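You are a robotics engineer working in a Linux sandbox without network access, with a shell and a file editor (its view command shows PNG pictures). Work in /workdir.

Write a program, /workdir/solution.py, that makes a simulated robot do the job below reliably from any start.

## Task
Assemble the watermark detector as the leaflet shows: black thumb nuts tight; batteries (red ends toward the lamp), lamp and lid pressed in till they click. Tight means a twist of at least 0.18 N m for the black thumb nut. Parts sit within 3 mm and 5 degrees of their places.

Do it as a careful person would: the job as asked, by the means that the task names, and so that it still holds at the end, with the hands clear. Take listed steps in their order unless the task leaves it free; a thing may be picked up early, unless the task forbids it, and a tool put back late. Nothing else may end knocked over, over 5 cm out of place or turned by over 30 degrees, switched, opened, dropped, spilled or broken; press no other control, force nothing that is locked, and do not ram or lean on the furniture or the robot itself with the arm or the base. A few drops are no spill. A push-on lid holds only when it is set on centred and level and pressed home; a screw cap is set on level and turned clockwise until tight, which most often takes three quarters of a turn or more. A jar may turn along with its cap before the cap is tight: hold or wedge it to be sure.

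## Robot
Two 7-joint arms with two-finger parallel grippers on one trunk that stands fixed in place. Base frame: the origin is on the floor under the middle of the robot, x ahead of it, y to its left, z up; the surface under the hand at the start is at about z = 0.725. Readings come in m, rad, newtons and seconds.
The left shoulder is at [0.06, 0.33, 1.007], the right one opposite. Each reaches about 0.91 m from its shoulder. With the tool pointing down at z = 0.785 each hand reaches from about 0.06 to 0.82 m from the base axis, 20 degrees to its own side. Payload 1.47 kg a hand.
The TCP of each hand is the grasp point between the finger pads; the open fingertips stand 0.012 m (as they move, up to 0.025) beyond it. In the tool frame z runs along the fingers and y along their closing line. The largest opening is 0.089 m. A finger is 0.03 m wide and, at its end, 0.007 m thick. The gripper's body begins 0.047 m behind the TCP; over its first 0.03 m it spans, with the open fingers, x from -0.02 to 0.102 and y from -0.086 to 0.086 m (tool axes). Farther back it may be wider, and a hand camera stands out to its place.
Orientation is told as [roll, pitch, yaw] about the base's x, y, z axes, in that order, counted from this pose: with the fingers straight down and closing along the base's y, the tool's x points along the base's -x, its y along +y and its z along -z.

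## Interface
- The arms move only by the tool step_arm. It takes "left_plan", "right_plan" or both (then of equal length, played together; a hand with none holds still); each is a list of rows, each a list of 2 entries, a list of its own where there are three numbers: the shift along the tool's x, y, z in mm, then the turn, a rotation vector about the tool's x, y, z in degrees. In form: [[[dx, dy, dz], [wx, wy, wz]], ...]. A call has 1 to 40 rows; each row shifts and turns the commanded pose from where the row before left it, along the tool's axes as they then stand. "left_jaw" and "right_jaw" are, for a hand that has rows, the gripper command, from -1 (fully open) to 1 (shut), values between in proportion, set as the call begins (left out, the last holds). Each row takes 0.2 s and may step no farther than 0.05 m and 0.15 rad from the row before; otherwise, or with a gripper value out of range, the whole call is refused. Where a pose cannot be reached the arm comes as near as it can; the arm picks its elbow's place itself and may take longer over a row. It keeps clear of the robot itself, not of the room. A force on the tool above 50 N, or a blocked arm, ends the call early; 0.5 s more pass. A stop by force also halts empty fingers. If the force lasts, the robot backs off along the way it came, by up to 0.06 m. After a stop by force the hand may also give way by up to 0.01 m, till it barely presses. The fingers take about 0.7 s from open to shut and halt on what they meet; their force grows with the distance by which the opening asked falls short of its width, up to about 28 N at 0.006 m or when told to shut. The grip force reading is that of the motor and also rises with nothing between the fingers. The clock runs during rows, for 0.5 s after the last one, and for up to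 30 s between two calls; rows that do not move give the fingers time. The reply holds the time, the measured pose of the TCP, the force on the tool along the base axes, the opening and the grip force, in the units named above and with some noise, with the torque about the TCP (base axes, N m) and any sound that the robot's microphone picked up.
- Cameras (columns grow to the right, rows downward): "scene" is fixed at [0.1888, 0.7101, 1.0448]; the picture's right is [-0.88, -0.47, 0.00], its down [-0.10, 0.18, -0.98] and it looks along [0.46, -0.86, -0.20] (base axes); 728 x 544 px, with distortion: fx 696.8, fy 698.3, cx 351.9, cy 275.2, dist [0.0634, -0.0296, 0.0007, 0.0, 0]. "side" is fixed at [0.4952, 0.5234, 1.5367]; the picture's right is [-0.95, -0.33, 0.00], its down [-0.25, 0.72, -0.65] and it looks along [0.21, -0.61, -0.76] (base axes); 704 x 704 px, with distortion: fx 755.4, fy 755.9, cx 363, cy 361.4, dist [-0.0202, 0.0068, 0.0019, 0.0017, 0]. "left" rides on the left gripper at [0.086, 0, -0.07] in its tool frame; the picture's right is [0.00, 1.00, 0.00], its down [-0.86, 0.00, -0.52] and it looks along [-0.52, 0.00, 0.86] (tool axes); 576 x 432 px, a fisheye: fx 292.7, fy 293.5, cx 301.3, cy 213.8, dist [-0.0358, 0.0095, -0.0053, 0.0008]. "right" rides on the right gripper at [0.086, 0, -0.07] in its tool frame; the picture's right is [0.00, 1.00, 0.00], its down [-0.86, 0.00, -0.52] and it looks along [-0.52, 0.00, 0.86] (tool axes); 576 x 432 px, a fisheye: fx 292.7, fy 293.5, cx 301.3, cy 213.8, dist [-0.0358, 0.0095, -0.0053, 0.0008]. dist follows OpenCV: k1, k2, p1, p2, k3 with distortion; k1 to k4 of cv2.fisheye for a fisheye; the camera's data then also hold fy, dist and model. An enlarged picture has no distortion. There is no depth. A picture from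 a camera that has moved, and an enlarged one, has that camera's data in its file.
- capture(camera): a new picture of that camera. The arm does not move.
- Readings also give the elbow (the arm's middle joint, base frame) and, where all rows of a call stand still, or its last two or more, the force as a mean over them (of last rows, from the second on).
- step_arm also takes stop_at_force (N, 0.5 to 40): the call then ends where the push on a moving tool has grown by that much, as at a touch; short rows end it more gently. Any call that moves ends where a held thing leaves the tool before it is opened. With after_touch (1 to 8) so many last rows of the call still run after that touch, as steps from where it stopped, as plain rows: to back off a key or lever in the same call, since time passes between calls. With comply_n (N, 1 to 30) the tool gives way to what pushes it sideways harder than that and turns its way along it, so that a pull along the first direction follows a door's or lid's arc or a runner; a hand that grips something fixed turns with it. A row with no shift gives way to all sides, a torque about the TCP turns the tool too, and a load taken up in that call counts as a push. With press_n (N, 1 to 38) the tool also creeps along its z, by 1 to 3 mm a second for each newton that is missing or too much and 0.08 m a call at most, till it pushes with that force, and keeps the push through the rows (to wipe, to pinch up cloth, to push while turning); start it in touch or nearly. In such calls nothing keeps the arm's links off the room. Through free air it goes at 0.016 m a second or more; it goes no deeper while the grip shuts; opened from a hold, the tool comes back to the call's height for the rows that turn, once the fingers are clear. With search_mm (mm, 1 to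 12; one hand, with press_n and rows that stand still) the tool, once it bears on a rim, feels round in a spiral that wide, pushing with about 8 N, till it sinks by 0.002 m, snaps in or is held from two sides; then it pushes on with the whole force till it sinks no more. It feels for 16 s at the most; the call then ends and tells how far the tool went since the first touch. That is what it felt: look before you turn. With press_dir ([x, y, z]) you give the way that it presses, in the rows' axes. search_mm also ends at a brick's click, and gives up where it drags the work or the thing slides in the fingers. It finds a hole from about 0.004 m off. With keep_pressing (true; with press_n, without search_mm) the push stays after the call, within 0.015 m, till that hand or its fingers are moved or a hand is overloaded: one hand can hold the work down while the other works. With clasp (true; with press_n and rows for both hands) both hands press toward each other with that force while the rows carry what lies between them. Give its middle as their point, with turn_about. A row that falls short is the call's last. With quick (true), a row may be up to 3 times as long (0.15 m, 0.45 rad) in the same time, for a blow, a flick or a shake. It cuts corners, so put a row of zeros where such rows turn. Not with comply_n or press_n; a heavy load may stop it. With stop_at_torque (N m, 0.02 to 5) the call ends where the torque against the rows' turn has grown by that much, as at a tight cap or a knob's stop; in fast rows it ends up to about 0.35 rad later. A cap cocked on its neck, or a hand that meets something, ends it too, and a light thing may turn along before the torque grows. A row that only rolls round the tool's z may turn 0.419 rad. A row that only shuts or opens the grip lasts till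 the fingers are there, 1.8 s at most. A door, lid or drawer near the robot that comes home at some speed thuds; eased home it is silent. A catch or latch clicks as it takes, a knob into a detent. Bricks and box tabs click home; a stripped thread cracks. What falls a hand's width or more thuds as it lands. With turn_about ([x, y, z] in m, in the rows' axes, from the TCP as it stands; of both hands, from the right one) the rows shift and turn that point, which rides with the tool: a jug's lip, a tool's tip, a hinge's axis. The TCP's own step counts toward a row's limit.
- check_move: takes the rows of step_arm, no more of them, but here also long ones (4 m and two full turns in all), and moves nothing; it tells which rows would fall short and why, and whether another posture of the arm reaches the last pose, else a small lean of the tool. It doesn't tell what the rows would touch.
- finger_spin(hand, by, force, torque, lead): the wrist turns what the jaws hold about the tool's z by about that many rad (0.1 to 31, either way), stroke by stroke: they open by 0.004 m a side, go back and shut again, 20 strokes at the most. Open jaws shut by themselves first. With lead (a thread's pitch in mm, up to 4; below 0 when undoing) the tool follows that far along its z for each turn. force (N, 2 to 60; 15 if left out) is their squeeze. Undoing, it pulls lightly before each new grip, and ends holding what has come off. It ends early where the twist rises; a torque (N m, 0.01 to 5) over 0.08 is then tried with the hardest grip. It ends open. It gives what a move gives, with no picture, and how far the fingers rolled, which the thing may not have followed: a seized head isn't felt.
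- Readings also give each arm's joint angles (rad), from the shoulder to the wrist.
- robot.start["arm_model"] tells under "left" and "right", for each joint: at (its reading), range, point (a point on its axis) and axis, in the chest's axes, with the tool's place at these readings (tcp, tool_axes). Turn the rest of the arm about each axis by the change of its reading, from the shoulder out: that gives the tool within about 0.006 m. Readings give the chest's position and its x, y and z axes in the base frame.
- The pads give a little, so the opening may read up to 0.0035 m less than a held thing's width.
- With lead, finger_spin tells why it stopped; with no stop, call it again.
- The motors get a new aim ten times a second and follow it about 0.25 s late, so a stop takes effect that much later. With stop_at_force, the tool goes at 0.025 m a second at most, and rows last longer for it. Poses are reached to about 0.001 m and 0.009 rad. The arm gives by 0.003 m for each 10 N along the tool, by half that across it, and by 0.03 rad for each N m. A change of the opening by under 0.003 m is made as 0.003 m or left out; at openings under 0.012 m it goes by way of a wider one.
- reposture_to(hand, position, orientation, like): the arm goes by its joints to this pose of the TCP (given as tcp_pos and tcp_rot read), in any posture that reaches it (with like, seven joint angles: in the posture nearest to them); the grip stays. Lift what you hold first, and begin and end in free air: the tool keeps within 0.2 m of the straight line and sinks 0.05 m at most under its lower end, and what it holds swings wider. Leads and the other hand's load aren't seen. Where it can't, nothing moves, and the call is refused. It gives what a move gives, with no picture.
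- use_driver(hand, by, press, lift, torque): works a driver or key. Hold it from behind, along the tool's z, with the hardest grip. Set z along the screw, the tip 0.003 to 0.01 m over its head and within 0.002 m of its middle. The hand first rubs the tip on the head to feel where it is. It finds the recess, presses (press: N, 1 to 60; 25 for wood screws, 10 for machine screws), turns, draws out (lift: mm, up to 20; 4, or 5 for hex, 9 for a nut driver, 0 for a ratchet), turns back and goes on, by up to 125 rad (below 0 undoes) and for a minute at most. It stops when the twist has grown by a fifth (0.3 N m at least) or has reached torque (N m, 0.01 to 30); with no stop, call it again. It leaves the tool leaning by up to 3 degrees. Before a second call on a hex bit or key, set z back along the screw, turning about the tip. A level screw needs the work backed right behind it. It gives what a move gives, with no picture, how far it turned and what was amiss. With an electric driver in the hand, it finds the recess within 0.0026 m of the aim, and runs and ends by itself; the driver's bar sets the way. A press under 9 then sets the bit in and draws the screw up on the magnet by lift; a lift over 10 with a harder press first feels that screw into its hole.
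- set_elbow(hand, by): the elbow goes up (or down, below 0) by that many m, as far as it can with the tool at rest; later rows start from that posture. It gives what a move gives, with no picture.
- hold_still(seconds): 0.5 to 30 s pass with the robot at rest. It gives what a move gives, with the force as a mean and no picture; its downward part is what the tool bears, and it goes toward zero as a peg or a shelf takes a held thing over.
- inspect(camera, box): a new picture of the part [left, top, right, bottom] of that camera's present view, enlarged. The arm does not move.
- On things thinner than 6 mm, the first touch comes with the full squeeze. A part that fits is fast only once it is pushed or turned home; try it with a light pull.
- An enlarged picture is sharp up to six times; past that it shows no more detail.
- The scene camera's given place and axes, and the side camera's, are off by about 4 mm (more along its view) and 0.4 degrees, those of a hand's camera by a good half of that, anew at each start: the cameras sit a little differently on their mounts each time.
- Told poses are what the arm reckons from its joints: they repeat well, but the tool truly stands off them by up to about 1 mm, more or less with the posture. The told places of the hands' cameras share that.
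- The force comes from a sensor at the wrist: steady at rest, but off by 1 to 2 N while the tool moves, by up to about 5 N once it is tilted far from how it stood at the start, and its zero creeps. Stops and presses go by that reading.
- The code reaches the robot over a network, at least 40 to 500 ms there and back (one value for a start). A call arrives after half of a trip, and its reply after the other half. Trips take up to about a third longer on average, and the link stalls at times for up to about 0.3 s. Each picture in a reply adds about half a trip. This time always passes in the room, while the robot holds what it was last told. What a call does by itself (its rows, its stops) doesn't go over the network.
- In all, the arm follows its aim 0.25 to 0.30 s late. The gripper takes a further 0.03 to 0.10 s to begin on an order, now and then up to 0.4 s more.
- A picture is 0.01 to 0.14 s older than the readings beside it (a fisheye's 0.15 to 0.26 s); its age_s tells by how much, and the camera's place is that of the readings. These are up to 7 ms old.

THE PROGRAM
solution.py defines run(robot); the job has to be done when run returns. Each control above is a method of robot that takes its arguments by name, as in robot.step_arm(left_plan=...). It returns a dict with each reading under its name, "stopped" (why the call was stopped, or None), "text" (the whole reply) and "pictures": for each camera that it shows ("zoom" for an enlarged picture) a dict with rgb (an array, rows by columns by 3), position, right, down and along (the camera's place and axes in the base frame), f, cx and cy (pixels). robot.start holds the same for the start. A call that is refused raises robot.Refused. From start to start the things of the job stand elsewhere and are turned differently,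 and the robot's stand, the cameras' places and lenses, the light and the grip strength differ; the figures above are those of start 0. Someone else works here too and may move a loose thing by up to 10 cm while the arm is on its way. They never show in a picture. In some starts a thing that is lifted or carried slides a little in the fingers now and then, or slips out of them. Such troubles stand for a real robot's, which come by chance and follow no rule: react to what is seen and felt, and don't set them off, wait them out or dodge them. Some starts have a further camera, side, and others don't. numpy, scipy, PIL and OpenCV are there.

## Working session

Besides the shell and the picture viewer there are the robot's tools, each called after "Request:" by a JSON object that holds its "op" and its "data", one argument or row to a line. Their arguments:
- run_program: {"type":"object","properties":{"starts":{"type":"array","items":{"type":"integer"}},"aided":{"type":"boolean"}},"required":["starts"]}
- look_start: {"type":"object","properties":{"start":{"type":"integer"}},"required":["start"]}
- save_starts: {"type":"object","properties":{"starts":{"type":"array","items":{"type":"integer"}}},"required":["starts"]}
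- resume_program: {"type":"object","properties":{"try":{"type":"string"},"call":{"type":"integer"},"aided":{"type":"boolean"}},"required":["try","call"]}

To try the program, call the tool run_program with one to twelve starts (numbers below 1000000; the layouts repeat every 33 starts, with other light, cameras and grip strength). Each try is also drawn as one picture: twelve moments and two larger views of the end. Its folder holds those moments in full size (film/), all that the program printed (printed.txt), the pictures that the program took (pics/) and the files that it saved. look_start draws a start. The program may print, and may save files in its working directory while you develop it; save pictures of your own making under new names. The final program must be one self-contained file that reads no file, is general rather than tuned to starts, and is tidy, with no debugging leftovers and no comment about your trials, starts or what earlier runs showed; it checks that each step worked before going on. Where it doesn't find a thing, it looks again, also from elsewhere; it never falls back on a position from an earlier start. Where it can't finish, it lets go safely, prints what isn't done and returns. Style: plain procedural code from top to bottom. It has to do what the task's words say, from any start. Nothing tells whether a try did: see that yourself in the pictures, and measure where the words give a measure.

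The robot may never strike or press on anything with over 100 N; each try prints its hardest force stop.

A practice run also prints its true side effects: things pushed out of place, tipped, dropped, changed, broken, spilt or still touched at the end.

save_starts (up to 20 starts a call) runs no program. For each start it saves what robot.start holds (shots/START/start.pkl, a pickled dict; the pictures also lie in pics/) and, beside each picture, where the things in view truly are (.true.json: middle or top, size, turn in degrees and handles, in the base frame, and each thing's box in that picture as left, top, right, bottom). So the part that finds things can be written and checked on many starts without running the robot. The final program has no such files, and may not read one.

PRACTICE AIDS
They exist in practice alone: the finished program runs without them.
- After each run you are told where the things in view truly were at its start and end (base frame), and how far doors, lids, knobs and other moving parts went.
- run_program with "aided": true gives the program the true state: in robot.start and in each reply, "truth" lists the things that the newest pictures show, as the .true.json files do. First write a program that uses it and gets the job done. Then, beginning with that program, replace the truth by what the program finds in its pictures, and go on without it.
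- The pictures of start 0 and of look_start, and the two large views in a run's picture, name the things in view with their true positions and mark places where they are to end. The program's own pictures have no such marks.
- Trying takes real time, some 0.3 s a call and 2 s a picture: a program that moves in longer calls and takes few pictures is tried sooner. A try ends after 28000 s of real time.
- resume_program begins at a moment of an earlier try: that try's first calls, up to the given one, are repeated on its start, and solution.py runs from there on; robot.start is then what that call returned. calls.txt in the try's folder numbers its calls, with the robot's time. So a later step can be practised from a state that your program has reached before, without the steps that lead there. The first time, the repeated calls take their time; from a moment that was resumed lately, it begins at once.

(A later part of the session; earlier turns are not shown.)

```bash
cd /workdir && cat src/e_plan.py src/f_find.py
```

```text
# ---------------------------------------------------------------- planning

# seat: the part's middle in the base's frame; rim: how far above its seat it may first touch something;
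# rest: how far above its seat it stays until it is pressed or screwed home. All in millimetres.
Step = namedtuple("Step", "thing seat rim rest clicks")
STEPS = [
    Step(STAMP, (POCKET, 0, PLATE + 4), 16, 0, False),
    Step(BLOCK, (POCKET, 0, PLATE + 18), 8, 0, False),
    Step(FRAME, (POCKET, 0, PLATE + 31), 16, 0, False),
    Step(NUT, (POCKET, -POST, PLATE + 40.5), 10, 6, False),
    Step(NUT, (POCKET, POST, PLATE + 40.5), 10, 6, False),
    Step(FILTER, (SLOT, 0, PLATE + 21), 16, 0, False),
    Step(LAMP, (SOCKET, 0, PLATE + 16), 6, 1.3, True),
    Step(BATTERY, (TRAY, -9.5, PLATE + 7), 9, 4.6, True),
    Step(BATTERY, (TRAY, 9.5, PLATE + 7), 9, 4.6, True),
    Step(LID, (TRAY, 0, PLATE + 9), 14, 2, True),
]
TILTS = np.array([0, 15, -15, 30, -30, 45, 60]) * DEG
PAD = np.array([(x, 0, -z) for x in np.linspace(-15, 15, 16) for z in range(38)]) * MM
CAMERA_AND_WRIST = [box((70, 112), (-22, 22), (-104, -62), "finger"), box((27, 90), (-9, 9), (-150, -85), "finger"),
                    box((-48, 48), (-52, 52), (-300, -130), "finger")]
# Where the fingers can take hold of the base: how far along it, the width there, and the height of their tips.
HANDLES = [(33, 54.8, PLATE + 5), (SOCKET, 36.8, PLATE + 1.8), (TRAY - 8, 40, PLATE + 1.8)]
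DETOUR, SLIDE = 3.0, 2.0


def seat_of(step):
    return pose(np.array(step.seat) * MM)


def built(count):
    """The solids of the base with its first parts in, in the base's frame."""
    return [(BASE.solids, np.eye(4))] + [(step.thing.solids, seat_of(step)) for step in STEPS[:count]]


def assembly(count):
    return [(solids, world.base @ T) for solids, T in built(count)]


def surroundings(part=None):
    """What stands on the table apart from the base, this part and its stand."""
    return [(other.thing.solids, other.pose) for other in world.loose if other is not part] + [
        stand for stand in world.stands if part is None or norm(stand[1][:2, 3] - part.pose[:2, 3]) > 15 * MM]


def clearance(tools, gaps, bodies):
    """The least distance between the hand, at each of these poses and openings, and the bodies."""
    room = np.full(len(tools), np.inf)
    near = [(s, T) for solids, T in bodies for s in solids if len(tools)
            and norm(tools[:, :2, 3] - apply(T, s.centre)[:2], axis=1).min() < 0.17 + norm(s.half)]
    if not near:
        return room
    centres = np.array([apply(T, s.centre) for s, T in near])
    frames, halves = np.array([T[:3, :3] for _, T in near]), np.array([s.half for s, _ in near])
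    gaps = np.broadcast_to(np.round(gaps, 4), room.shape)
    for gap in np.unique(gaps):
        hand = gripper(min(gap, WIDE_OPEN)) + CAMERA_AND_WRIST
        middle, half = np.array([s.centre for s in hand]).T, np.array([s.half for s in hand]).T
        chosen = np.flatnonzero(gaps == gap)
        for some in np.array_split(chosen, 1 + len(chosen) * len(centres) // 4000):
            R, p = tools[some, None, :3, :3], tools[some, None, :3, 3]
            theirs = frames.swapaxes(-1, -2) @ R
            mine = np.broadcast_to(np.eye(3), theirs.shape)
            crossed = np.cross(mine[..., None, :], theirs[..., None, :, :]).reshape(theirs.shape[:2] + (9, 3))
            axes = np.concatenate([mine, theirs, unit(crossed)], 2)
            apart = axes @ ((centres - p)[..., None, :] @ R).swapaxes(-1, -2) - axes @ middle
            extent = np.abs(axes @ theirs.swapaxes(-1, -2)) @ halves[..., None] + np.abs(axes) @ half
            room[some] = (np.abs(apart) - extent).max(2).min((1, 2))
    return room


def footprint(bodies):
    """The map's cells that lie under the bodies."""
    grid = np.zeros(world.bare.shape, np.uint8)
    for solids, T in bodies:
        for s in solids:
            corners = apply(T, s.centre + s.half * np.array(list(product((-1, 1), repeat=3))))[:, :2]
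            cells = np.round((corners - MAP_LOW) / MAP_STEP)[:, ::-1].astype(np.int32)
            cv2.fillConvexPoly(grid, cv2.convexHull(cells), 1)
    return grid > 0


def room_map(bodies):
    """For each cell of the map, the distance to the bodies, to anything unknown and to the table's edge."""
    in_front = MAP_LOW[0] + np.arange(len(world.bare))[:, None] * MAP_STEP < world.leaflets
    return distance_transform_edt((world.bare | world.covered) & in_front & ~footprint(bodies)) * MAP_STEP


def room_at(room, points):
    cells = np.clip(np.round((points[..., :2] - MAP_LOW) / MAP_STEP).astype(int), 0, np.array(room.shape) - 1)
    return room[cells[..., 0], cells[..., 1]]


def symmetries(thing):
    """The turns that leave the thing as it was."""
    if thing is NUT:
        return [pose(yaw=a) for a in np.arange(0, 360, 30) * DEG]
    if thing is BATTERY:
        return [pose(roll=a) for a in np.arange(-90, 91, 15) * DEG]
    return [pose(yaw=yaw, roll=roll) for yaw in ([0] if thing is LAMP else [0, np.pi])
            for roll in ([0, np.pi] if thing in (BLOCK, FRAME, FILTER) else [0])]


def grasps(thing, T):
    """Ways to grip the thing as it lies at T: tool poses in its own frame, the widths gripped, and costs."""
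    height = half_height(thing, T)
    axes = {LAMP.name: (1, 2), BATTERY.name: (0,)}.get(thing.name, range(3))
    lines = [(np.arctan2(T[1, k], T[0, k]) + turn, 2 * thing.half[k], k) for k in axes for turn in (0, np.pi)
             if abs(T[2, k]) < 0.3 and thing.half[k] < 35 * MM]
    if thing is NUT and abs(T[2, 2]) > 0.9:
        lines = [(heading(T) + turn, 2 * thing.half[0], 0) for turn in np.arange(0, 360, 30) * DEG]
    depths = [d * MM for d in (13, 10, 6.5, 3) if d * MM < T[2, 3] + height - TABLE - 0.9 * MM][:2]
    rows = []
    for (line, width, k), tilt, depth, aside in product(lines, TILTS, depths, (0, -6, 6) if thing is BATTERY else [0]):
        hand = pose(yaw=line - np.pi / 2, pitch=tilt) @ FINGERS_DOWN
        pad = apply(hand, PAD + UP * reach_of_tips(width))
        lift = height - depth - pad[:, 2].min()
        middle = pad[pad[:, 2] + lift < height].mean(0)
        hand[:3, 3] = T[:3, 3] + [-middle[0], -middle[1], lift] + aside * MM * unit(hand[:3, 0] * [1, 1, 0])
        wanted = 10 * MM if thing in (NUT, BATTERY) else depths[0]
        cost = (tilt / 0.6) ** 2 + abs(depth - wanted) * 60 + abs(aside) * 0.03 + (thing is FILTER and k > 0)
        rows.append((inv(T) @ hand, width, cost))
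    if not rows:
        raise Trouble(f"the {thing.name} lies so that the fingers cannot grip it")
    return SimpleNamespace(**dict(zip(("grip", "width", "cost"), map(np.array, zip(*rows)))))


def letting_go(width):
    return np.maximum(width + 6 * MM, 14 * MM)


def lean_cost(tools):
    """The fingers have to close level, and neither the camera nor the wrist may come down to the table."""
    tilt = np.arcsin(np.clip(tools[..., 2, 0], -1, 1))
    fine = (np.abs(tools[..., 2, 1]) < 0.1) & (tools[..., 2, 2] < 0) & (tilt > -33 * DEG) & (tilt < 63 * DEG)
    return np.where(fine, (tilt / 0.6) ** 2, np.inf)


def seatings(number, T):
    """The grasps of a part lying at T with which the fingers have room at its seat."""
    step = STEPS[number]
    key = (number, tuple(np.round(T[2, :3], 1)), round((T[2, 3] - TABLE) / MM))
    if key not in world.seatings:
        ways = grasps(step.thing, T)
        seats = seat_of(step) @ np.array(symmetries(step.thing))
        tools = seats[:, None] @ ways.grip
        lean = lean_cost(tools)
        i, j = np.nonzero(lean < (0.01 if step.thing is NUT else np.inf))
        raised = pose(UP * (step.rest + (step.thing is BATTERY) * 1.8) * MM) @ tools[i, j]
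        room = clearance(raised, letting_go(ways.width[j]), built(number))
        cost = ways.cost[j] + lean[i, j] + crowding(room, 0.8 * MM)
        i, j, cost = (x[np.isfinite(cost)] for x in (i, j, cost))
        world.seatings[key] = SimpleNamespace(grip=ways.grip[j], width=ways.width[j], seat=seats[i], cost=cost)
    return world.seatings[key]


def effort(tools):
    """For each hand, the cost of working at these tool poses and of coming down to them."""
    high = tools.copy()
    high[..., 2, 3] = TRAVEL
    crowded = crowding(leaflet_room(tools), 8 * MM)
    return np.array([(strain(hand, tools) + strain(hand, high)) / 2 + crowded for hand in HANDS])


def picking_costs(T, ways, bodies):
    grips, index = np.unique(np.round(ways.grip, 6), axis=0, return_inverse=True)
    widths = np.zeros(len(grips))
    widths[index.ravel()] = ways.width
    return (effort(T @ grips) + crowding(clearance(T @ grips, widths + 12 * MM, bodies), 2 * MM))[:, index.ravel()]


def seating_costs(number, ways, base):
    """A nut is turned all the way round, so the hand needs room at every roll."""
    tools = base @ ways.seat @ ways.grip
    cost = ways.cost + effort(tools)
    if STEPS[number].thing is NUT:
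        cost += crowding(leaflet_room(tools).min(-1, keepdims=True, initial=1), 8 * MM)
    return cost


def cheapest(costs, ways, **more):
    """The best of the ways by its costs for each hand; the hand that is at work already is slightly preferred."""
    costs = costs + np.array([[0.2 * (hand != world.active)] for hand in HANDS])
    if not np.isfinite(costs).any():
        return None
    h, k = np.unravel_index(costs.argmin(), costs.shape)
    return SimpleNamespace(**{**{name: values[k] for name, values in vars(ways).items()}, **more,
                              "hand": HANDS[h], "cost": costs[h, k]})


def direct_way(number, part, T):
    """How one hand can take the part from T to its seat; None if none can."""
    ways = seatings(number, T)
    if not len(ways.cost):
        return None
    costs = picking_costs(T, ways, surroundings(part) + assembly(number)) + seating_costs(number, ways, world.base)
    return cheapest(costs, ways, part=part, goal=None)


def free_spots(part):
    """Places on the table where the part can be set down, those near the base and with much room first."""
    room = room_map(surroundings(part) + world.stands + assembly(0))
    spots = MAP_LOW + np.argwhere(room > norm(part.thing.half[:2]) + 15 * MM) * MAP_STEP
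    middle = (world.base[:2, 3] + [0.45, 0]) / 2
    costs = norm(spots - middle, axis=1) - 2 * np.minimum(room_at(room, spots), 0.075)
    chosen = []
    for spot in spots[np.argsort(costs)[:3000]]:
        if len(chosen) < 10 and all(norm(spot - other) > 0.05 for other in chosen):
            chosen.append(spot)
    if not chosen:
        raise Trouble(f"there is no free place for the {part.thing.name}")
    return chosen


def on_table(thing, T):
    return at_height(T, TABLE + half_height(thing, T))


def detour(number, part):
    """How one hand can set the part down where a hand can take it on to its seat; None if there is no such way."""
    first = grasps(part.thing, part.pose)
    bodies = surroundings(part) + assembly(number)
    picking = first.cost + picking_costs(part.pose, first, bodies)
    resting = on_table(part.thing, shifted(part.pose, -part.pose[:3, 3]))
    goals = np.array([pose(np.r_[spot, 0], yaw) @ resting
                      for spot in free_spots(part) for yaw in np.arange(0, 360, 20) * DEG])
    onward = seatings(number, resting)
    seating = seating_costs(number, onward, world.base)
    rough = (picking[:, None] + effort(goals[:, None] @ first.grip)).min((0, 2))
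    rough += (seating[:, None] + effort(goals[:, None] @ onward.grip)).min((0, 2), initial=np.inf)
    rough += np.arange(len(goals)) * 0.002
    tips = (resting @ first.grip)[:, 2] @ np.array([[x, 0, 0.025, 1] for x in (-0.015, 0.015)]).T
    picking += np.where(tips.min(1) > TABLE - 2 * MM, 0, np.inf)
    ways = []
    for goal in goals[[k for k in np.argsort(rough)[:8] if np.isfinite(rough[k])]]:
        way = cheapest(picking + picking_costs(goal, first, bodies), first, part=part, goal=goal)
        rest = way and direct_way(number, part, goal)
        if rest:
            way.cost += rest.cost + DETOUR
            ways.append(way)
    return min(ways, key=lambda way: way.cost, default=None)


def choose(number):
    """The best way to go on with this step."""
    parts = [part for part in world.loose if part.thing is STEPS[number].thing]
    ways = [way for way in (direct_way(number, part, part.pose) for part in parts) if way]
    if min((way.cost for way in ways), default=np.inf) > DETOUR + 1:
        ways += [way for way in (detour(number, part) for part in parts) if way]
    return min(ways, key=lambda way: way.cost, default=None)


def outlook(number, bases):
    """What the steps from this one on would cost with the base at each of these places."""
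    total, parts = np.zeros(len(bases)), list(world.loose)
    for n, step in list(enumerate(STEPS))[number:]:
        k = next((k for k, part in enumerate(parts) if part.thing is step.thing), None)
        part = None if k is None else parts.pop(k)
        T = part.pose if part else RESTINGS[step.thing.name][0]
        ways, possible = seatings(n, T), np.isfinite(total)
        if not len(ways.cost):
            continue
        picking = np.minimum(picking_costs(T, ways, surroundings(part)), DETOUR * (1 + (step.thing is FILTER)))
        total[possible] += (seating_costs(n, ways, bases[possible, None]) + picking[:, None]).min((0, 2))
    return total


def between(start, end, share):
    return pose(start[:3, 3] + (end[:3, 3] - start[:3, 3]) * share,
                heading(start) + wrap(heading(end) - heading(start)) * share)


def tips_at(point, yaw, tilt, gap, depth):
    """The tool pose at which the fingertips, up to this depth, are centred on the point and reach down to it."""
    hand = pose(yaw=yaw, pitch=tilt) @ FINGERS_DOWN
    pad = apply(hand, PAD + UP * reach_of_tips(gap))
    lowest = pad[pad[:, 2] < pad[:, 2].min() + depth]
    return shifted(hand, point - np.r_[lowest[:, :2].mean(0), lowest[:, 2].min()])


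def handles(number):
    """The grasps of the base, in its own frame, with room for the fingers."""
    grip, width, cost = map(np.array, zip(*[
        (tips_at(np.array([along, 0, low]) * MM, side, tilt, width * MM, 5 * MM), width * MM,
         (tilt / 0.6) ** 2 + 0.5 * (low < PLATE + 3))
        for (along, width, low), side, tilt in product(HANDLES, (0, np.pi), TILTS[:5])]))
    cost += np.where(clearance(grip, width + 10 * MM, built(number)) > 0.5 * MM, 0, np.inf)
    return SimpleNamespace(grip=grip, width=width, cost=cost)


def better_place(number):
    """How to slide the base to where the remaining steps go better; None if it is best left where it is."""
    present = outlook(number, world.base[None])[0]
    if present < 2 * SLIDE + 0.5 * (len(STEPS) - number):
        return None
    offsets = np.array(list(product(np.arange(-0.16, 0.01, 0.02), np.arange(-0.12, 0.13, 0.02),
                                    np.arange(-90, 91, 15) * DEG)))
    goals = np.array([pose(world.base[:3, 3] + [x, y, 0], heading(world.base) + turn) for x, y, turn in offsets])
    paths = np.array([[between(world.base, goal, share) for share in np.linspace(0, 1, 13)] for goal in goals])
    rim = BASE.edges[(BASE.edges[:, 14] == 0) & (BASE.edges[:, 2] < 3 * MM)][::4, :3] * [1.02, 1.04, 0]
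    room = room_at(room_map(surroundings()), rim @ paths[..., :3, :3].swapaxes(-1, -2) + paths[..., None, :3, 3]).min(2)
    clear = room.min(1) >= min(15 * MM, room[0, 0])
    goals, paths, offsets, room = (x[clear] for x in (goals, paths, offsets, room))
    ways = handles(number)
    tools = paths[:, ::2, None] @ ways.grip
    sliding = ways.cost + effort(tools).max(2)
    sliding[np.array([np.abs(np.diff(roll_of(hand, tools), axis=1)).max(1) > 2 for hand in HANDS])] = np.inf
    costs = SLIDE + 15 * norm(offsets[:, :2], axis=1) + np.abs(offsets[:, 2]) + 0.5 * sliding.min((0, 2))
    costs += 40 * np.maximum(0.04 - room[:, -1], 0)
    some = np.flatnonzero(np.isfinite(costs))
    totals = np.full(len(goals), np.inf)
    totals[some] = costs[some] + outlook(number, goals[some])
    for k in np.argsort(totals)[:10]:
        crowded = clearance(tools[k].reshape(-1, 4, 4), np.tile(ways.width, 7) + 10 * MM, surroundings())
        way = cheapest(sliding[:, k] + crowding(crowded.reshape(7, -1).min(0), 4 * MM), ways, goal=goals[k])
        if way and totals[k] < present:
            return way
    return None


# ---------------------------------------------------------------- finding

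OVERVIEW = [("left", 0.46, 0.2), ("left", 0.66, 0.16), ("right", 0.66, -0.22), ("right", 0.46, -0.26)]
CLOSER_LOOKS = [("right", 0.45, -0.42), ("right", 0.7, -0.42), ("right", 0.7, -0.18), ("right", 0.45, -0.12),
                ("left", 0.45, 0.08), ("left", 0.7, 0.06), ("left", 0.72, 0.3), ("left", 0.45, 0.3)]
SURE, FAINT = 0.45, 0.3


def begin(robot):
    world.robot, world.reading, world.heard = robot, robot.start, []
    world.aim = {hand: tool(hand) for hand in HANDS}
    world.lens = {hand: robot.start["pictures"][hand] for hand in HANDS}
    world.camera_in_tool = {hand: inv(tool(hand)) @ camera_of(world.lens[hand]) for hand in HANDS}
    world.mount = {hand: np.eye(4) for hand in HANDS}
    world.base, world.held, world.active, world.placed, world.calibrated = None, None, HANDS[0], 0, []
    world.seatings, world.stands, world.loose, world.tint, world.last_seen = {}, [], [], {}, None
    world.bare, world.paper, world.covered = np.zeros((3, *np.round((MAP_HIGH - MAP_LOW) / MAP_STEP).astype(int)), bool)
    for hand in HANDS:
        view = make_view(world.lens[hand], tool(hand), opening(hand), np.eye(4))
        world.tint[hand] = view.table
        note_table(view)


def note_table(view):
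    """Adds the view to the map of the bare table; the leaflets stand where that ends at white paper."""
    tint, shown = top_view(view, TABLE, MAP_LOW, MAP_HIGH - MAP_STEP / 2, MAP_STEP)
    world.bare |= binary_opening(shown & (likeness(tint, COLOUR_INDEX["table"]) > 0.3))
    world.paper |= shown & (likeness(tint, COLOUR_INDEX["white"]) > 0.3)
    patches = label(binary_opening(world.bare | binary_erosion(world.covered, iterations=2), iterations=2))[0]
    table = patches == np.bincount(patches.ravel(), patches.ravel() > 0).argmax()
    ends = grey_closing(np.where(table.any(0), len(table) - table[::-1].argmax(0), 0), 7)
    papery = np.array([world.paper[end:end + 14, j].sum() > 2 and end > 0 for j, end in enumerate(ends)])
    papery = binary_opening(grey_closing(papery, 15), np.ones(15))
    world.leaflets = minimum_filter1d(np.where(papery, MAP_LOW[0] + (ends - 1) * MAP_STEP, 9.0), 7)


def missing():
    """The things still needed whose place is not known."""
    things = [BASE] * (world.base is None) + [step.thing for step in STEPS[world.placed:]]
    for part in world.loose:
        things.pop(next(k for k, thing in enumerate(things) if thing is part.thing))
    return things


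def is_among(thing, things):
    return any(thing is other for other in things)


def recognise(thing, xy, view):
    """The best fit of the thing, lying in any of its ways, near xy: its pose and score."""
    doubt, leeway = 0.015 * norm(view.camera[:3, 3] - np.r_[xy, TABLE]), (10, 10, 1.5, 0.3, 0.3, 10)
    best, found = -np.inf, (None, 0.0)
    for resting in RESTINGS[thing.name]:
        for guess in scan(thing, resting, xy, view, 12 * MM + 0.3 * thing.half.max()):
            T, score = judge(thing, guess, view, leeway)
            if 0.2 < score < 0.6:
                T, score = max([(T, score)] + [judge(thing, shifted(guess, np.array([x, y, 0]) * MM), view, leeway)
                                               for x, y in product((-2, 2), repeat=2)], key=lambda f: f[1])
            merit = score - 0.05 * ((T[2, 3] - resting[2, 3]) / doubt) ** 2
            merit -= 0.1 * (resting is not RESTINGS[thing.name][0])
            if merit > best:
                best, found = merit, (pose((T[0, 3], T[1, 3], 0), heading(T @ inv(resting))) @ resting, score)
    return found


def remember(thing, T):
    bodies = [(thing.solids, T)]
    if thing is BASE:
        world.base = T
    else:
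        world.loose.append(SimpleNamespace(thing=thing, pose=T))
    if thing.name in STANDS and np.allclose(T[2], RESTINGS[thing.name][0][2]):
        bodies.append((STANDS[thing.name], T))
        world.stands.append(bodies[-1])
    world.covered |= maximum_filter(footprint(bodies), 11 if thing is BASE else 7)


def look_for(hand, x, y, height, tilt=31 * DEG):
    """Looks down on this part of the table for whatever is missing; each likely patch gets an enlarged picture."""
    use(hand)
    target = viewpoint(hand, np.array([x, y, TABLE]), height, 0.0, tilt)
    while (strain(hand, target) > 1 or leaflet_room(target) < 0.02) and target[0, 3] > 0.35:
        target = shifted(target, (-0.02, 0, 0))
    travel(hand, target, None if world.held and world.held.hand == hand else WIDE_OPEN)
    view = look(hand)
    low, high = np.maximum(np.array([x, y]) - height, MAP_LOW), np.minimum(np.array([x, y]) + height, MAP_HIGH)
    for thing in {thing.name: thing for thing in missing()}.values():
        for xy in blobs(thing, view, low, high, 4):
            taken = [part.pose[:2, 3] for part in world.loose]
            taken += [] if world.base is None else [T[:2, 3] for _, T in assembly(world.placed)[1:]]
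            if not is_among(thing, missing()) or any(norm(xy - other) < 15 * MM for other in taken):
                continue
            T, score = recognise(thing, xy, look(hand, np.r_[xy, TABLE + 15 * MM], norm(thing.half) + 25 * MM))
            if score > SURE and all(norm(T[:2, 3] - other) > 13 * MM for other in taken):
                remember(thing, T)
    note_table(view)


def find(things):
    """Looks where something was last seen, then all over the table, until these things are found."""
    places = [place + (0.38,) for place in OVERVIEW] + [place + (0.28, 10 * DEG) for place in CLOSER_LOOKS]
    if world.last_seen is not None:
        x, y = world.last_seen[:2]
        places.sort(key=lambda place: (place[3] < 0.3, np.hypot(place[1] - x, place[2] - y)))
        hand = "left" if y > 0 else "right"
        places = [(hand, x + 0.02, y, 0.28), (hand, x, y, 0.28, 0.0)] + places
    for place in places:
        if any(is_among(thing, missing()) for thing in things):
            look_for(*place)
    lacking = [thing.name for thing in things if is_among(thing, missing())]
    if lacking:
        raise Trouble("found no " + " and no ".join(lacking))


def fit_base(view, others):
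    """Brings the base's pose up to date from a view of it."""
    guess = pose((world.base[0, 3], world.base[1, 3], TABLE), heading(world.base))
    T, share = fit(BASE, guess, view, others, (3, 3, 1, 0.03, 0.03, 2))
    if share < 0.6:
        T, share = max((T, share), fit(BASE, guess, view, others, (10, 10, 1, 0.03, 0.03, 6), (9, 6, 3, 1.6, 0.9, 0.6)),
                       key=lambda f: f[1])
    if share < 0.35:
        world.last_seen, world.base = world.base[:3, 3], None
        raise Trouble("the base is not where it was")
    world.base = T


def calibrate(hand):
    """Finds how the camera truly sits on the hand, from views of the base from several sides."""
    middle = apply(world.base, UP * PLATE * MM)
    targets = viewpoints(hand, middle, 0.24)
    if len(targets) < 8 or hand in world.calibrated:
        return
    use(hand)
    sights = []
    for target in targets[np.linspace(0, len(targets) - 1, 4).astype(int)][::1 if last_joint(hand) < 0 else -1]:
        travel(hand, target, WIDE_OPEN)
        view = look(hand, middle, 0.11)
        T, share = fit(BASE, world.base, view, assembly(world.placed)[1:], (10, 10, 10, 3, 3, 3),
                       (6, 3, 1.6, 0.9, 0.6, 0.6))
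        if share > 0.5:
            sights.append((view.told, inv(view.camera) @ T))
    if len(sights) < 4:
        world.last_seen, world.base = middle, None
        raise Trouble("the base is not where it was")

    def misses(x):
        base, scale = pose((x[6], x[7], TABLE), x[8]), np.repeat([0.4 * MM, 0.003], 3)
        rows = [untwist(inv(base) @ told @ twist(x[:6]) @ seen) / scale for told, seen in sights]
        return np.concatenate(rows + [x[:6] / np.repeat([4 * MM, 0.005], 3)])

    x = least_squares(misses, np.r_[np.zeros(6), world.base[:2, 3], heading(world.base)], loss="soft_l1", x_scale=MM).x
    world.mount[hand], world.base = twist(x[:6]), pose((x[6], x[7], TABLE), x[8])
    world.calibrated.append(hand)
```

```bash
cd /workdir && cat src/g_job.py src/x_debug.py
```

```text
# ---------------------------------------------------------------- handling

NUDGES = [(0, 0)] * 2 + [(r * np.cos(a), r * np.sin(a)) for r in (0.8, 1.6) for a in np.array([0, 3, 1, 4, 2, 5]) * 1.05]
ROLL, PITCH, NUT_GAP, OVER_NUT = 2.5, 1 * MM, 36 * MM, 21.8 * MM
ATTEMPTS = 10
TIGHT = 0.36  # N m at the wrist: the twist asked for, the thread's own friction, and a margin


def forget(part):
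    world.last_seen = part.pose[:3, 3]
    world.loose = [other for other in world.loose if other is not part]


def sight(hand, part):
    """Brings the part's pose up to date from close by."""
    thing, before, others = part.thing, part.pose, assembly(world.placed)
    view = look(hand, before[:3, 3], norm(thing.half) + 15 * MM)
    T, score = judge(thing, before, view, (10, 10, 0.2, 0.3, 0.3, 10), others)
    anew, better = recognise(thing, before[:2, 3], view)
    if better > score + 0.05:
        T, score = judge(thing, anew, view, (3, 3, 0.2, 0.3, 0.3, 3), others)
    if score < FAINT:
        forget(part)
        raise Trouble(f"the {thing.name} is not where it was")
    part.pose = T = min((T @ turn for turn in symmetries(thing)), key=lambda other: norm(other - before))
    moved = untwist(inv(before) @ T)
    if norm(moved[:3]) > 12 * MM or norm(moved[3:]) > 16 * DEG or abs(T[2, 3] - before[2, 3]) > 2.5 * MM:
        raise Trouble(f"the {thing.name} lies otherwise than it seemed")


def close_on(hand, target, width, spare, name):
    """Comes down on the thing, feeling its way, and grips it."""
    glide(hand, straight(world.aim[hand], shifted(target, UP * 0.03), 0.02), width + spare)
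    if move(hand, shifted(target, UP * MM), 0.005, stop_at_force=6, settle=1):
        raise Trouble(f"the fingers met something on the way down to the {name}")
    home_in(hand, target, 0.7 * MM, 3)
    play(hand, [], 0.0, settle=1)
    if abs(opening(hand) - width) > 2.5 * MM:
        raise Trouble(f"the fingers did not close on the {name}")


def let_go(hand, gap):
    play(hand, [], gap, settle=2)
    world.held = None
    rise(hand, 0.04)


def pick(way):
    hand, part = way.hand, way.part
    use(hand)
    travel(hand, shifted(part.pose @ way.grip, UP * 0.05), min(way.width + 30 * MM, WIDE_OPEN))
    sight(hand, part)
    close_on(hand, part.pose @ way.grip, way.width, 12 * MM, part.thing.name)
    off = untwist(inv(tool(hand)) @ part.pose @ way.grip)
    way.held, world.held = twist(off * [1, 0, 1, 0, 1, 0]) @ inv(way.grip), way
    glide(hand, straight(world.aim[hand], shifted(world.aim[hand], UP * 0.02), 0.005))


def set_down(way, goal):
    hand = way.hand
    use(hand)
    travel(hand, shifted(goal @ inv(way.held), UP * 0.025))
    if not lower(hand, 0.035, 4, 0.003):
        raise Trouble(f"the {way.part.thing.name} did not come to rest on the table")
    way.part.pose = shifted(goal, ((tool(hand) @ way.held)[:3, 3] - goal[:3, 3]) * [1, 1, 0])
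    let_go(hand, way.width + 12 * MM)


def put_aside(way):
    """Sets the held part down on a free spot of the table, lying as it lay before."""
    part = way.part
    resting = on_table(part.thing, shifted(part.pose, -part.pose[:3, 3]))
    goals = np.array([pose(np.r_[spot, 0], yaw) @ resting
                      for spot in free_spots(part) for yaw in np.arange(0, 360, 30) * DEG])
    tools = goals @ inv(way.held)
    room = clearance(tools, way.width + 12 * MM, surroundings(part) + assembly(world.placed))
    costs = effort(tools)[HANDS.index(way.hand)] + crowding(room, 2 * MM) + np.arange(len(goals)) * 0.002
    set_down(way, goals[costs.argmin()])


def slide_base(way):
    """Draws the base over the table to its new place."""
    hand, others = way.hand, assembly(world.placed)[1:]
    use(hand)
    travel(hand, shifted(world.base @ way.grip, UP * 0.07), WIDE_OPEN)
    fit_base(look(hand, apply(world.base, UP * PLATE * MM), 0.11), others)
    start = world.base
    close_on(hand, start @ way.grip, way.width, 10 * MM, BASE.name)
    stopped = play(hand, [between(start, way.goal, share) @ way.grip for share in np.arange(1, 37) / 36], settle=2)
    T = tool(hand) @ inv(way.grip)
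    world.base = pose((T[0, 3], T[1, 3], TABLE), heading(T))
    world.covered |= maximum_filter(footprint(assembly(0)), 11)
    let_go(hand, way.width + 10 * MM)
    rise(hand, 0.03, WIDE_OPEN)
    fit_base(look(hand, apply(world.base, UP * PLATE * MM), 0.11), assembly(world.placed)[1:])
    if stopped:
        raise Trouble("the base did not slide freely")


def fetch(number):
    """Gets the part for this step into a hand that can seat it."""
    thing = STEPS[number].thing
    for _ in range(4):
        find([BASE])
        if not any(part.thing is thing for part in world.loose):
            find([thing])
        way = choose(number)
        if way is None:
            way = better_place(number)
            if way is None:
                break
            slide_base(way)
            continue
        calibrate(way.hand)
        pick(way)
        if way.goal is None:
            return way
        set_down(way, way.goal)
    raise Trouble(f"no hand can take the {thing.name} to its place")


def measure(number, way):
    """Sees the held part and the base in one picture; the part may have slid in the fingers."""
    hand, thing = way.hand, way.part.thing
    T, axes = tool(hand) @ way.held, tool(hand)[:3, :3]
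    seat = (world.base @ way.seat)[:3, 3]
    view = look(hand, (T[:3, 3] + seat) / 2, 0.065)
    fit_base(view, assembly(number)[1:] + [(thing.solids, T)])
    T, score = judge(thing, T, view, (2, 1, 0.3, 0.5, 1, 0.5), assembly(number), axes=axes)
    slid, better = max((judge(thing, shifted(T, axes @ [dx, 0, dz] * MM), view, (4, 1, 4, 0.5, 6, 0.5),
                              assembly(number), axes=axes) for dx, dz in ((0, 0), (0, 4), (0, 8), (-4, 2), (4, 2))),
                       key=lambda f: f[1])
    if better > score + 0.06:
        T, score = slid, better
    if score < 0.2:
        raise Trouble(f"the {thing.name} is not seen in the fingers")
    way.held = inv(tool(hand)) @ T


def insert(number, way):
    """Lowers the held part into its seat, and tries a little to the side where it catches on the rim."""
    hand, step = way.hand, STEPS[number]

    def above(height, nudge=(0, 0)):
        return shifted(world.base @ way.seat @ inv(way.held), np.r_[nudge, height] * MM)

    travel(hand, above(step.rim + 30))
    measure(number, way)
    glide(hand, straight(world.aim[hand], above(step.rim + 10), 0.01))
    measure(number, way)
    for nudge in NUDGES:
        move(hand, above(step.rim + 3), 0.004, settle=2, stop_at_force=10)
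        if opening(hand) < way.width - 3 * MM:
            break
        measure(number, way)
        home_in(hand, above(step.rim + 2.5, nudge))
        lower(hand, (step.rim - step.rest + 5) * MM)
        if tool(hand)[2, 3] < above(step.rest + 2)[2, 3]:
            let_go(hand, letting_go(way.width))
            world.loose = [part for part in world.loose if part is not way.part]
            world.placed += 1
            return
        glide(hand, straight(world.aim[hand], at_height(world.aim[hand], above(step.rim + 3)[2, 3]), 0.004))
    raise Trouble(f"the {step.thing.name} does not go into its seat")


def seat_height(number):
    """Looks at the part that was put in, and gives how far above its seat it is; else it counts as loose again."""
    step = STEPS[number]
    point = (world.base @ seat_of(step))[:3, 3]
    hand = max(HANDS, key=lambda h: len(viewpoints(h, point, 0.19)) + 12 * (h == world.active))
    use(hand)
    targets = viewpoints(hand, point, 0.19)
    nearest = np.abs(roll_of(hand, targets) - last_joint(hand)).argmin()
    askew = []
    for turn in (0, 8, 16):
        travel(hand, targets[(nearest + turn) % len(targets)], WIDE_OPEN)
        view = look(hand, point, 0.075)
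        fit_base(view, assembly(world.placed)[1:])
        seat = world.base @ seat_of(step)
        others = [body for k, body in enumerate(assembly(world.placed)) if k != number + 1]
        T, score = max((judge(step.thing, shifted(seat, UP * dz * MM), view, (0.3, 0.3, 3, 2, 2, 1), others)
                        for dz in np.arange(0, step.rest + 3.1, 3)), key=lambda f: f[1])
        height = T[2, 3] - seat[2, 3]
        if score > SURE and height < (step.rest + 2.5) * MM and T[2, 2] > np.cos((5 + step.rest) * DEG):
            return height
        askew += [judge(step.thing, shifted(seat, UP * dz * MM), view, (4, 4, 4, 10, 10, 6), others)
                  for dz in np.linspace(0, step.rim, 4)]
    T, score = max(askew, key=lambda f: f[1])
    world.placed, world.last_seen = number, point
    if score > FAINT:
        world.loose.append(SimpleNamespace(thing=step.thing, pose=T))
    raise Trouble(f"the {step.thing.name} does not sit in its place")


def clicked():
    return any("snap" in line or "click" in line for line in world.heard)


def press(number):
    """Presses the part home with the closed fingertips until it clicks."""
    step = STEPS[number]
    top = np.array(step.seat) * MM + UP * step.thing.half[2]
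    grips = np.array([tips_at(top, yaw * DEG, tilt, 0.0, 0.5 * MM) for yaw in range(0, 360, 90) for tilt in TILTS[:5]])
    tools = world.base @ grips
    costs = effort(tools) + 3 * lean_cost(tools) + crowding(clearance(grips, 0.0, built(number)), 1.5 * MM)
    way = cheapest(costs + 0.05 * norm(tools - tool(world.active), axis=(1, 2)), SimpleNamespace(target=tools))
    if way is None:
        raise Trouble(f"no hand can press on the {step.thing.name}")
    calibrate(way.hand)
    use(way.hand)
    travel(way.hand, shifted(way.target, UP * 0.02), 0.0)
    for force in (20, 30):
        if not clicked():
            home_in(way.hand, shifted(way.target, UP * (step.rest + 3) * MM), 0.7 * MM, 3)
            lower(way.hand, (step.rest + 6 + 0.5 * force) * MM, force, 0.001)
            glide(way.hand, straight(world.aim[way.hand], shifted(way.target, UP * 0.012), 0.005))
    if seat_height(number) > 1.5 * MM or not clicked():
        raise Trouble(f"the {step.thing.name} has not clicked home")


def turn(hand, by, **options):
    """Rolls the tool about its axis; going forward it sinks with the thread."""
    count = int(abs(by) / 0.41) + 1
    whole = np.array([0, 0, max(by, 0) / (2 * np.pi) * PITCH, 0, 0, by])
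    return play(hand, [world.aim[hand] @ twist(whole * (i + 1) / count) for i in range(count)], **options)


def screw(number, height, turns, stepwise):
    """Turns the nut on its post, stroke by stroke, bearing down on it so that the base stays put. Stepwise, it
    feels the twist after each little turn and ends when the nut is tight. Gives the angle and the last twist."""
    point = (world.base @ seat_of(STEPS[number]))[:3, 3] + UP * (height + OVER_NUT)
    targets = np.array([rolled(hand, point, -UP, -ROLL) for hand in HANDS])
    hand = cheapest(np.diag(effort(targets))[:, None], SimpleNamespace())
    if hand is None:
        raise Trouble("no hand can turn the nut")
    hand = hand.hand
    calibrate(hand)
    use(hand)
    target = targets[HANDS.index(hand)]
    travel(hand, shifted(target, UP * 0.04), 0.06)
    before = world.base
    fit_base(look(hand, apply(before, np.array([POCKET - 20, 0, PLATE]) * MM), 0.085), assembly(world.placed)[1:])
    target = shifted(target, (apply(world.base @ inv(before), point) - point) * [1, 1, 0])
    close_on(hand, target, 2 * NUT.half[0], 10 * MM, NUT.name)
    turned, felt, bearing = 0.0, 0.0, UP * (3 if stepwise else 1) * MM
    while True:
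        move(hand, shifted(world.aim[hand], -bearing))
        while felt < TIGHT and min(turns * 2 * np.pi - turned, ROLL - last_joint(hand)) > 0.1:
            by = min(turns * 2 * np.pi - turned, ROLL - last_joint(hand))
            by = min(by, np.clip((TIGHT - felt) / 0.6, 0.08, 0.41)) if stepwise else by
            turned += by
            if turn(hand, by, settle=3, stop_at_torque=0.6 if stepwise else 0.3):
                turns = 0
            felt = world.reading[hand + "_torque"][2]
        move(hand, at_height(world.aim[hand], point[2] - turned / (2 * np.pi) * PITCH))
        if felt >= TIGHT or turns * 2 * np.pi - turned <= 0.1:
            let_go(hand, NUT_GAP)
            return turned, felt
        play(hand, [], NUT_GAP, settle=1)
        turn(hand, -ROLL - last_joint(hand))
        play(hand, [], 0.0, settle=1)
        felt = 0.0


def run_down(number):
    """Runs the nut down its post till it is nearly on the frame."""
    for _ in range(3):
        height = seat_height(number)
        if height < 2.5 * MM:
            return
        screw(number, height, min(height / PITCH - 1, 5), False)
    raise Trouble("the nut does not run down its post")


def tighten(numbers):
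    """Tightens the nuts by turns, so that the frame stays level, until neither gives any more."""
    for round_ in range(6):
        turned, felt = screw(numbers[round_ % 2], MM * (round_ < 2), 4, True)
        if felt < TIGHT:
            raise Trouble("the nut does not get tight")
        if round_ >= 2 and turned < 0.9:
            return
    raise Trouble("the nuts keep giving way")


def carry_out(number):
    step = STEPS[number]
    if world.placed <= number:
        way = fetch(number)
        world.heard = []
        insert(number, way)
    find([BASE])
    if step.thing is NUT:
        run_down(number)
        if STEPS[number - 1].thing is NUT:
            tighten((number, number - 1))
    else:
        seat_height(number)
    if step.clicks:
        press(number)


def recover():
    """Frees the hand after trouble: a part that it still holds is set down, one that it has lost is looked for."""
    way, hand = world.held, world.held.hand if world.held else world.active
    world.aim = {side: tool(side) for side in HANDS}
    if way and opening(hand) < 2 * MM:
        way.part.pose, world.held = tool(hand), None
        forget(way.part)
    if world.held is None:
        play(hand, [], opening(hand) + 8 * MM, settle=2)
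    rise(hand, max(TRAVEL - tool(hand)[2, 3], 0))
    if world.held:
        find([BASE])
        put_aside(way)


def persist(work, *arguments):
    """Tries the work again after each trouble, up to a limit."""
    for attempt in range(ATTEMPTS):
        try:
            if attempt:
                recover()
            return work(*arguments)
        except Trouble as trouble:
            print("Trying again:", trouble)
    raise Trouble("too many troubles")


def prepare():
    """Finds the base and the parts, and draws the base to where the hands can work on it."""
    for place in OVERVIEW:
        look_for(*place, 0.38)
    find([BASE])
    try:
        find(missing())
    except Trouble as trouble:
        print("So far", trouble)
    for _ in range(2):
        way = better_place(0)
        if way:
            calibrate(way.hand)
            slide_base(way)


def clear_hands():
    for hand in HANDS:
        park(hand)


def run(robot):
    begin(robot)
    done = 0
    try:
        persist(prepare)
        for done in range(len(STEPS)):
            persist(carry_out, done)
        print("The detector is assembled.")
    except Trouble:
        print("Not done:", ", ".join(step.thing.name for step in STEPS[done:]))
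        persist(recover)
    persist(clear_hands)


import pickle, time, traceback, builtins
np.set_printoptions(precision=2, suppress=True, linewidth=250)
SHOWN, LOGF, RESUME, STOP_AT, TROUBLES, LAST = [0], open("log.txt", "w"), None, None, [], {}


def log(*a):
    builtins.print(f"[{world.reading['clock']:.0f} #{world.robot.n}]", *[np.round(x, 4) if isinstance(x, float) else x for x in a], file=LOGF, flush=True)


def print(*a):
    log("PRINT", *a)
    builtins.print(f"[{world.reading['clock']:.0f} p{world.placed}]", *a)


def six(T):
    return untwist(T) * np.repeat([1000, 57.3], 3)


def show(name, view, items, score, others=()):
    im = (255 * (view.rgb[..., ::-1] / 255) ** 0.7).astype(np.uint8).copy()
    for th, T in items:
        seen = outline(th, T, view, [o for o in others if o[0] is not th.solids or norm(o[1] - T) > 1e-6] + [view.hand])
        if seen.count < 3:
            continue
        _, _, off, found, px = find_edges(view, seen, 0.6 * MM)
        for a, o, f in zip(pixels(view, seen.place), off, found):
            cv2.circle(im, (int(a[0] * 16), int(a[1] * 16)), 16, (0, 255, 0) if f and abs(o) < max(.35 * MM, .8 * px) else (0, 0, 255), -1, cv2.LINE_AA, 4)
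    SHOWN[0] += 1
    name = f"v{SHOWN[0]:03d}_{name}"
    cv2.putText(im, name, (4, 14), 0, 0.5, (0, 255, 255))
    cv2.imwrite(name + ".jpg", im)
    lens = dict(view.lens); lens["rgb"] = cv2.imencode(".png", lens["rgb"])[1]
    pickle.dump(dict(pic=lens, tool=view.tool, gap=2 * (view.hand[0][2].centre[1] * -1 - 0.0035), mount=inv(view.told) @ view.camera, tint=view.table,
                     items=[(th.name, T) for th, T in items], base=world.base, placed=world.placed), open(name + ".pkl", "wb"))
    return name


class Counting:
    def __init__(self, robot, n=0):
        self.r, self.n, self.start, self.Refused = robot, n, robot.start, robot.Refused

    def __getattr__(self, name):
        def call(**kw):
            self.n += 1
            return getattr(self.r, name)(**kw)
        return call


ALL = {t.name: t for t in (BASE, STAMP, BLOCK, FRAME, NUT, FILTER, LAMP, BATTERY, LID)}


def freeze(x):
    if isinstance(x, Solid):
        return ("solid", tuple(x))
    if isinstance(x, SimpleNamespace):
        return ("thing", x.name) if hasattr(x, "edges") else ("ns", freeze(vars(x)))
    if isinstance(x, dict):
        return {k: freeze(v) for k, v in x.items()}
    if isinstance(x, list):
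        return [freeze(v) for v in x]
    if isinstance(x, tuple):
        return ("tuple", [freeze(v) for v in x])
    return x


def thaw(x):
    if isinstance(x, dict):
        return {k: thaw(v) for k, v in x.items()}
    if isinstance(x, list):
        return [thaw(v) for v in x]
    if isinstance(x, tuple):
        k, v = x
        return Solid(*v) if k == "solid" else ALL[v] if k == "thing" else SimpleNamespace(**thaw(v)) if k == "ns" else tuple(thaw(v))
    return x



def checkpoint(name, **extra):
    d = {k: v for k, v in vars(world).items() if k not in ("robot", "seatings")}
    pickle.dump(freeze(dict(world=d, extra=extra, n=world.robot.n)), open(f"cp_{name}.pk", "wb"))
    log("CHECKPOINT", name, "call", world.robot.n)


def restore(robot, path):
    d = thaw(pickle.load(open("/workdir/runs/" + path, "rb")))
    vars(world).update(d["world"])
    world.robot, world.seatings = Counting(robot, d["n"]), {}
    return SimpleNamespace(**d["extra"])


def state(hand):
    r = world.reading
    return f"tcp {np.array(r[hand + '_tcp_pos']) * 1000} F {r[hand + '_contact_force']} T {r[hand + '_torque']} gap {r[hand + '_finger_gap']} j7 {last_joint(hand):.2f}"


def hook(name, before=None, after=None):
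    f = globals()[name]

    def wrapped(*a, **k):
        if before:
            before(*a, **k)
        try:
            r = f(*a, **k)
        except Trouble:
            if after and name in ("sight", "measure", "seat_height", "fit_base", "calibrate"):
                after("FAILED", *a, **k)
            raise
        if after:
            after(r, *a, **k)
        return r
    globals()[name] = wrapped


def a_look(view, *a):
    LAST["view"], LAST["fits"], LAST["base"] = view, [], None
    if len(a) == 1:
        log("  wide", show("wide", view, [], 0))


def a_judge(r, thing, *a, **k):
    LAST["fits"].append((thing, r[0], r[1]))


def best_fit(name, others=()):
    if not LAST["fits"]:
        return show(name, LAST["view"], [], 0)
    thing, T, score = max(LAST["fits"], key=lambda f: f[2])
    items = [(thing, T)] + ([(BASE, world.base)] if LAST["base"] is not None and world.base is not None else [])
    return f"{show(name, LAST['view'], items, score, list(others) + [(thing.solids, T)])} {thing.name} {np.array([f[2] for f in LAST['fits']])} at {T[:3, 3] * 1000} {heading(T) / DEG:.0f} base {LAST['base']}"


def a_fit(r, thing, *a, **k):
    if thing is BASE:
        LAST["base"] = round(float(r[1]), 2)


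def near_assembly():
    return [] if world.base is None else assembly(world.placed)


def a_play(r, hand, path, gap=None, settle=0, **o):
    notes = [l for l in world.reading["text"].split("\n") if l and "joints allow" not in l and not l.startswith(("left_", "right_", "clock", "chest"))]
    if notes or "stop_at_torque" in o:
        log("    play", hand, len(path), o, state(hand), [n[:110] for n in notes])


def b_step(number):
    log("STEP", number, STEPS[number].thing.name)
    if number not in LAST:
        LAST[number] = 1
        checkpoint(str(number))
    if number == STOP_AT:
        raise SystemExit


def a_way(w, *a):
    log("  way", w and (w.hand, round(w.cost, 2), "w", round(w.width * 1000), "grip", six(w.grip), "part", getattr(w, "part", None) and w.part.pose[:3, 3] * 1000, "goal", w.goal if w.goal is None else (w.goal[:2, 3] * 1000, round(heading(w.goal) / DEG))))


def a_measure(r, number, way):
    log("  measure", r or "", best_fit("measure", near_assembly()), "held", six(way.held @ way.grip), "base", world.base is not None and np.r_[world.base[:3, 3] * 1000, heading(world.base) / DEG])


def a_lower(r, hand, *a):
    w = world.held
    log("  lowered", r, a, state(hand), "" if not w or w.goal is not None or world.base is None else six(inv(world.base @ pose(w.seat[:3, 3])) @ tool(hand) @ w.held @ inv(w.seat) @ pose(w.seat[:3, 3])))


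hook("look", after=a_look)
hook("judge", after=a_judge)
hook("fit", after=a_fit)
hook("play", after=a_play)
hook("recognise", before=lambda *a: LAST.update(n=len(LAST["fits"])), after=lambda r, *a: LAST["n"] or log("  recognise", best_fit("rec")))
hook("remember", after=lambda r, thing, T: log("  FOUND", thing.name, T[:3, 3] * 1000, round(heading(T) / DEG)))
hook("sight", after=lambda r, *a: log("  sight", r or "", best_fit("sight", near_assembly())))
hook("carry_out", before=b_step)
hook("choose", after=a_way)
hook("better_place", after=a_way)
hook("measure", after=a_measure)
hook("lower", after=a_lower)
hook("close_on", after=lambda r, hand, *a: log("  closed", state(hand)))
hook("seat_height", after=lambda r, n: log("  seat_height", r if isinstance(r, str) else r * 1000, best_fit("seat", near_assembly()[:n + 1])))
hook("screw", after=lambda r, *a: log("  screwed", a, r))
hook("calibrate", after=lambda r, hand: log("  calibrated", r or "", hand, world.calibrated, six(world.mount[hand])))
hook("slide_base", after=lambda r, way: log("  slid", np.r_[world.base[:3, 3] * 1000, heading(world.base) / DEG], LAST["base"], show("slid", LAST["view"], [(BASE, world.base)], 0)))
hook("fit_base", after=lambda r, view, *a: r and log("  base lost", LAST["base"], show("lost", view, [], 0)))
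ATTEMPTS = 4
real_run, real_begin = run, begin


def run(robot):
    global begin, prepare
    t0 = time.time()
    if RESUME:
        begin = lambda r: restore(robot, RESUME)
        first, real_carry = int(RESUME.split("_")[-1][:-3]), carry_out
        prepare = lambda: None
        globals()["carry_out"] = lambda n: n >= first and real_carry(n)
    try:
        real_run(Counting(robot))
    except SystemExit:
        pass
    except Exception:
        print(traceback.format_exc()[-900:])
    log("real seconds", time.time() - t0)
```

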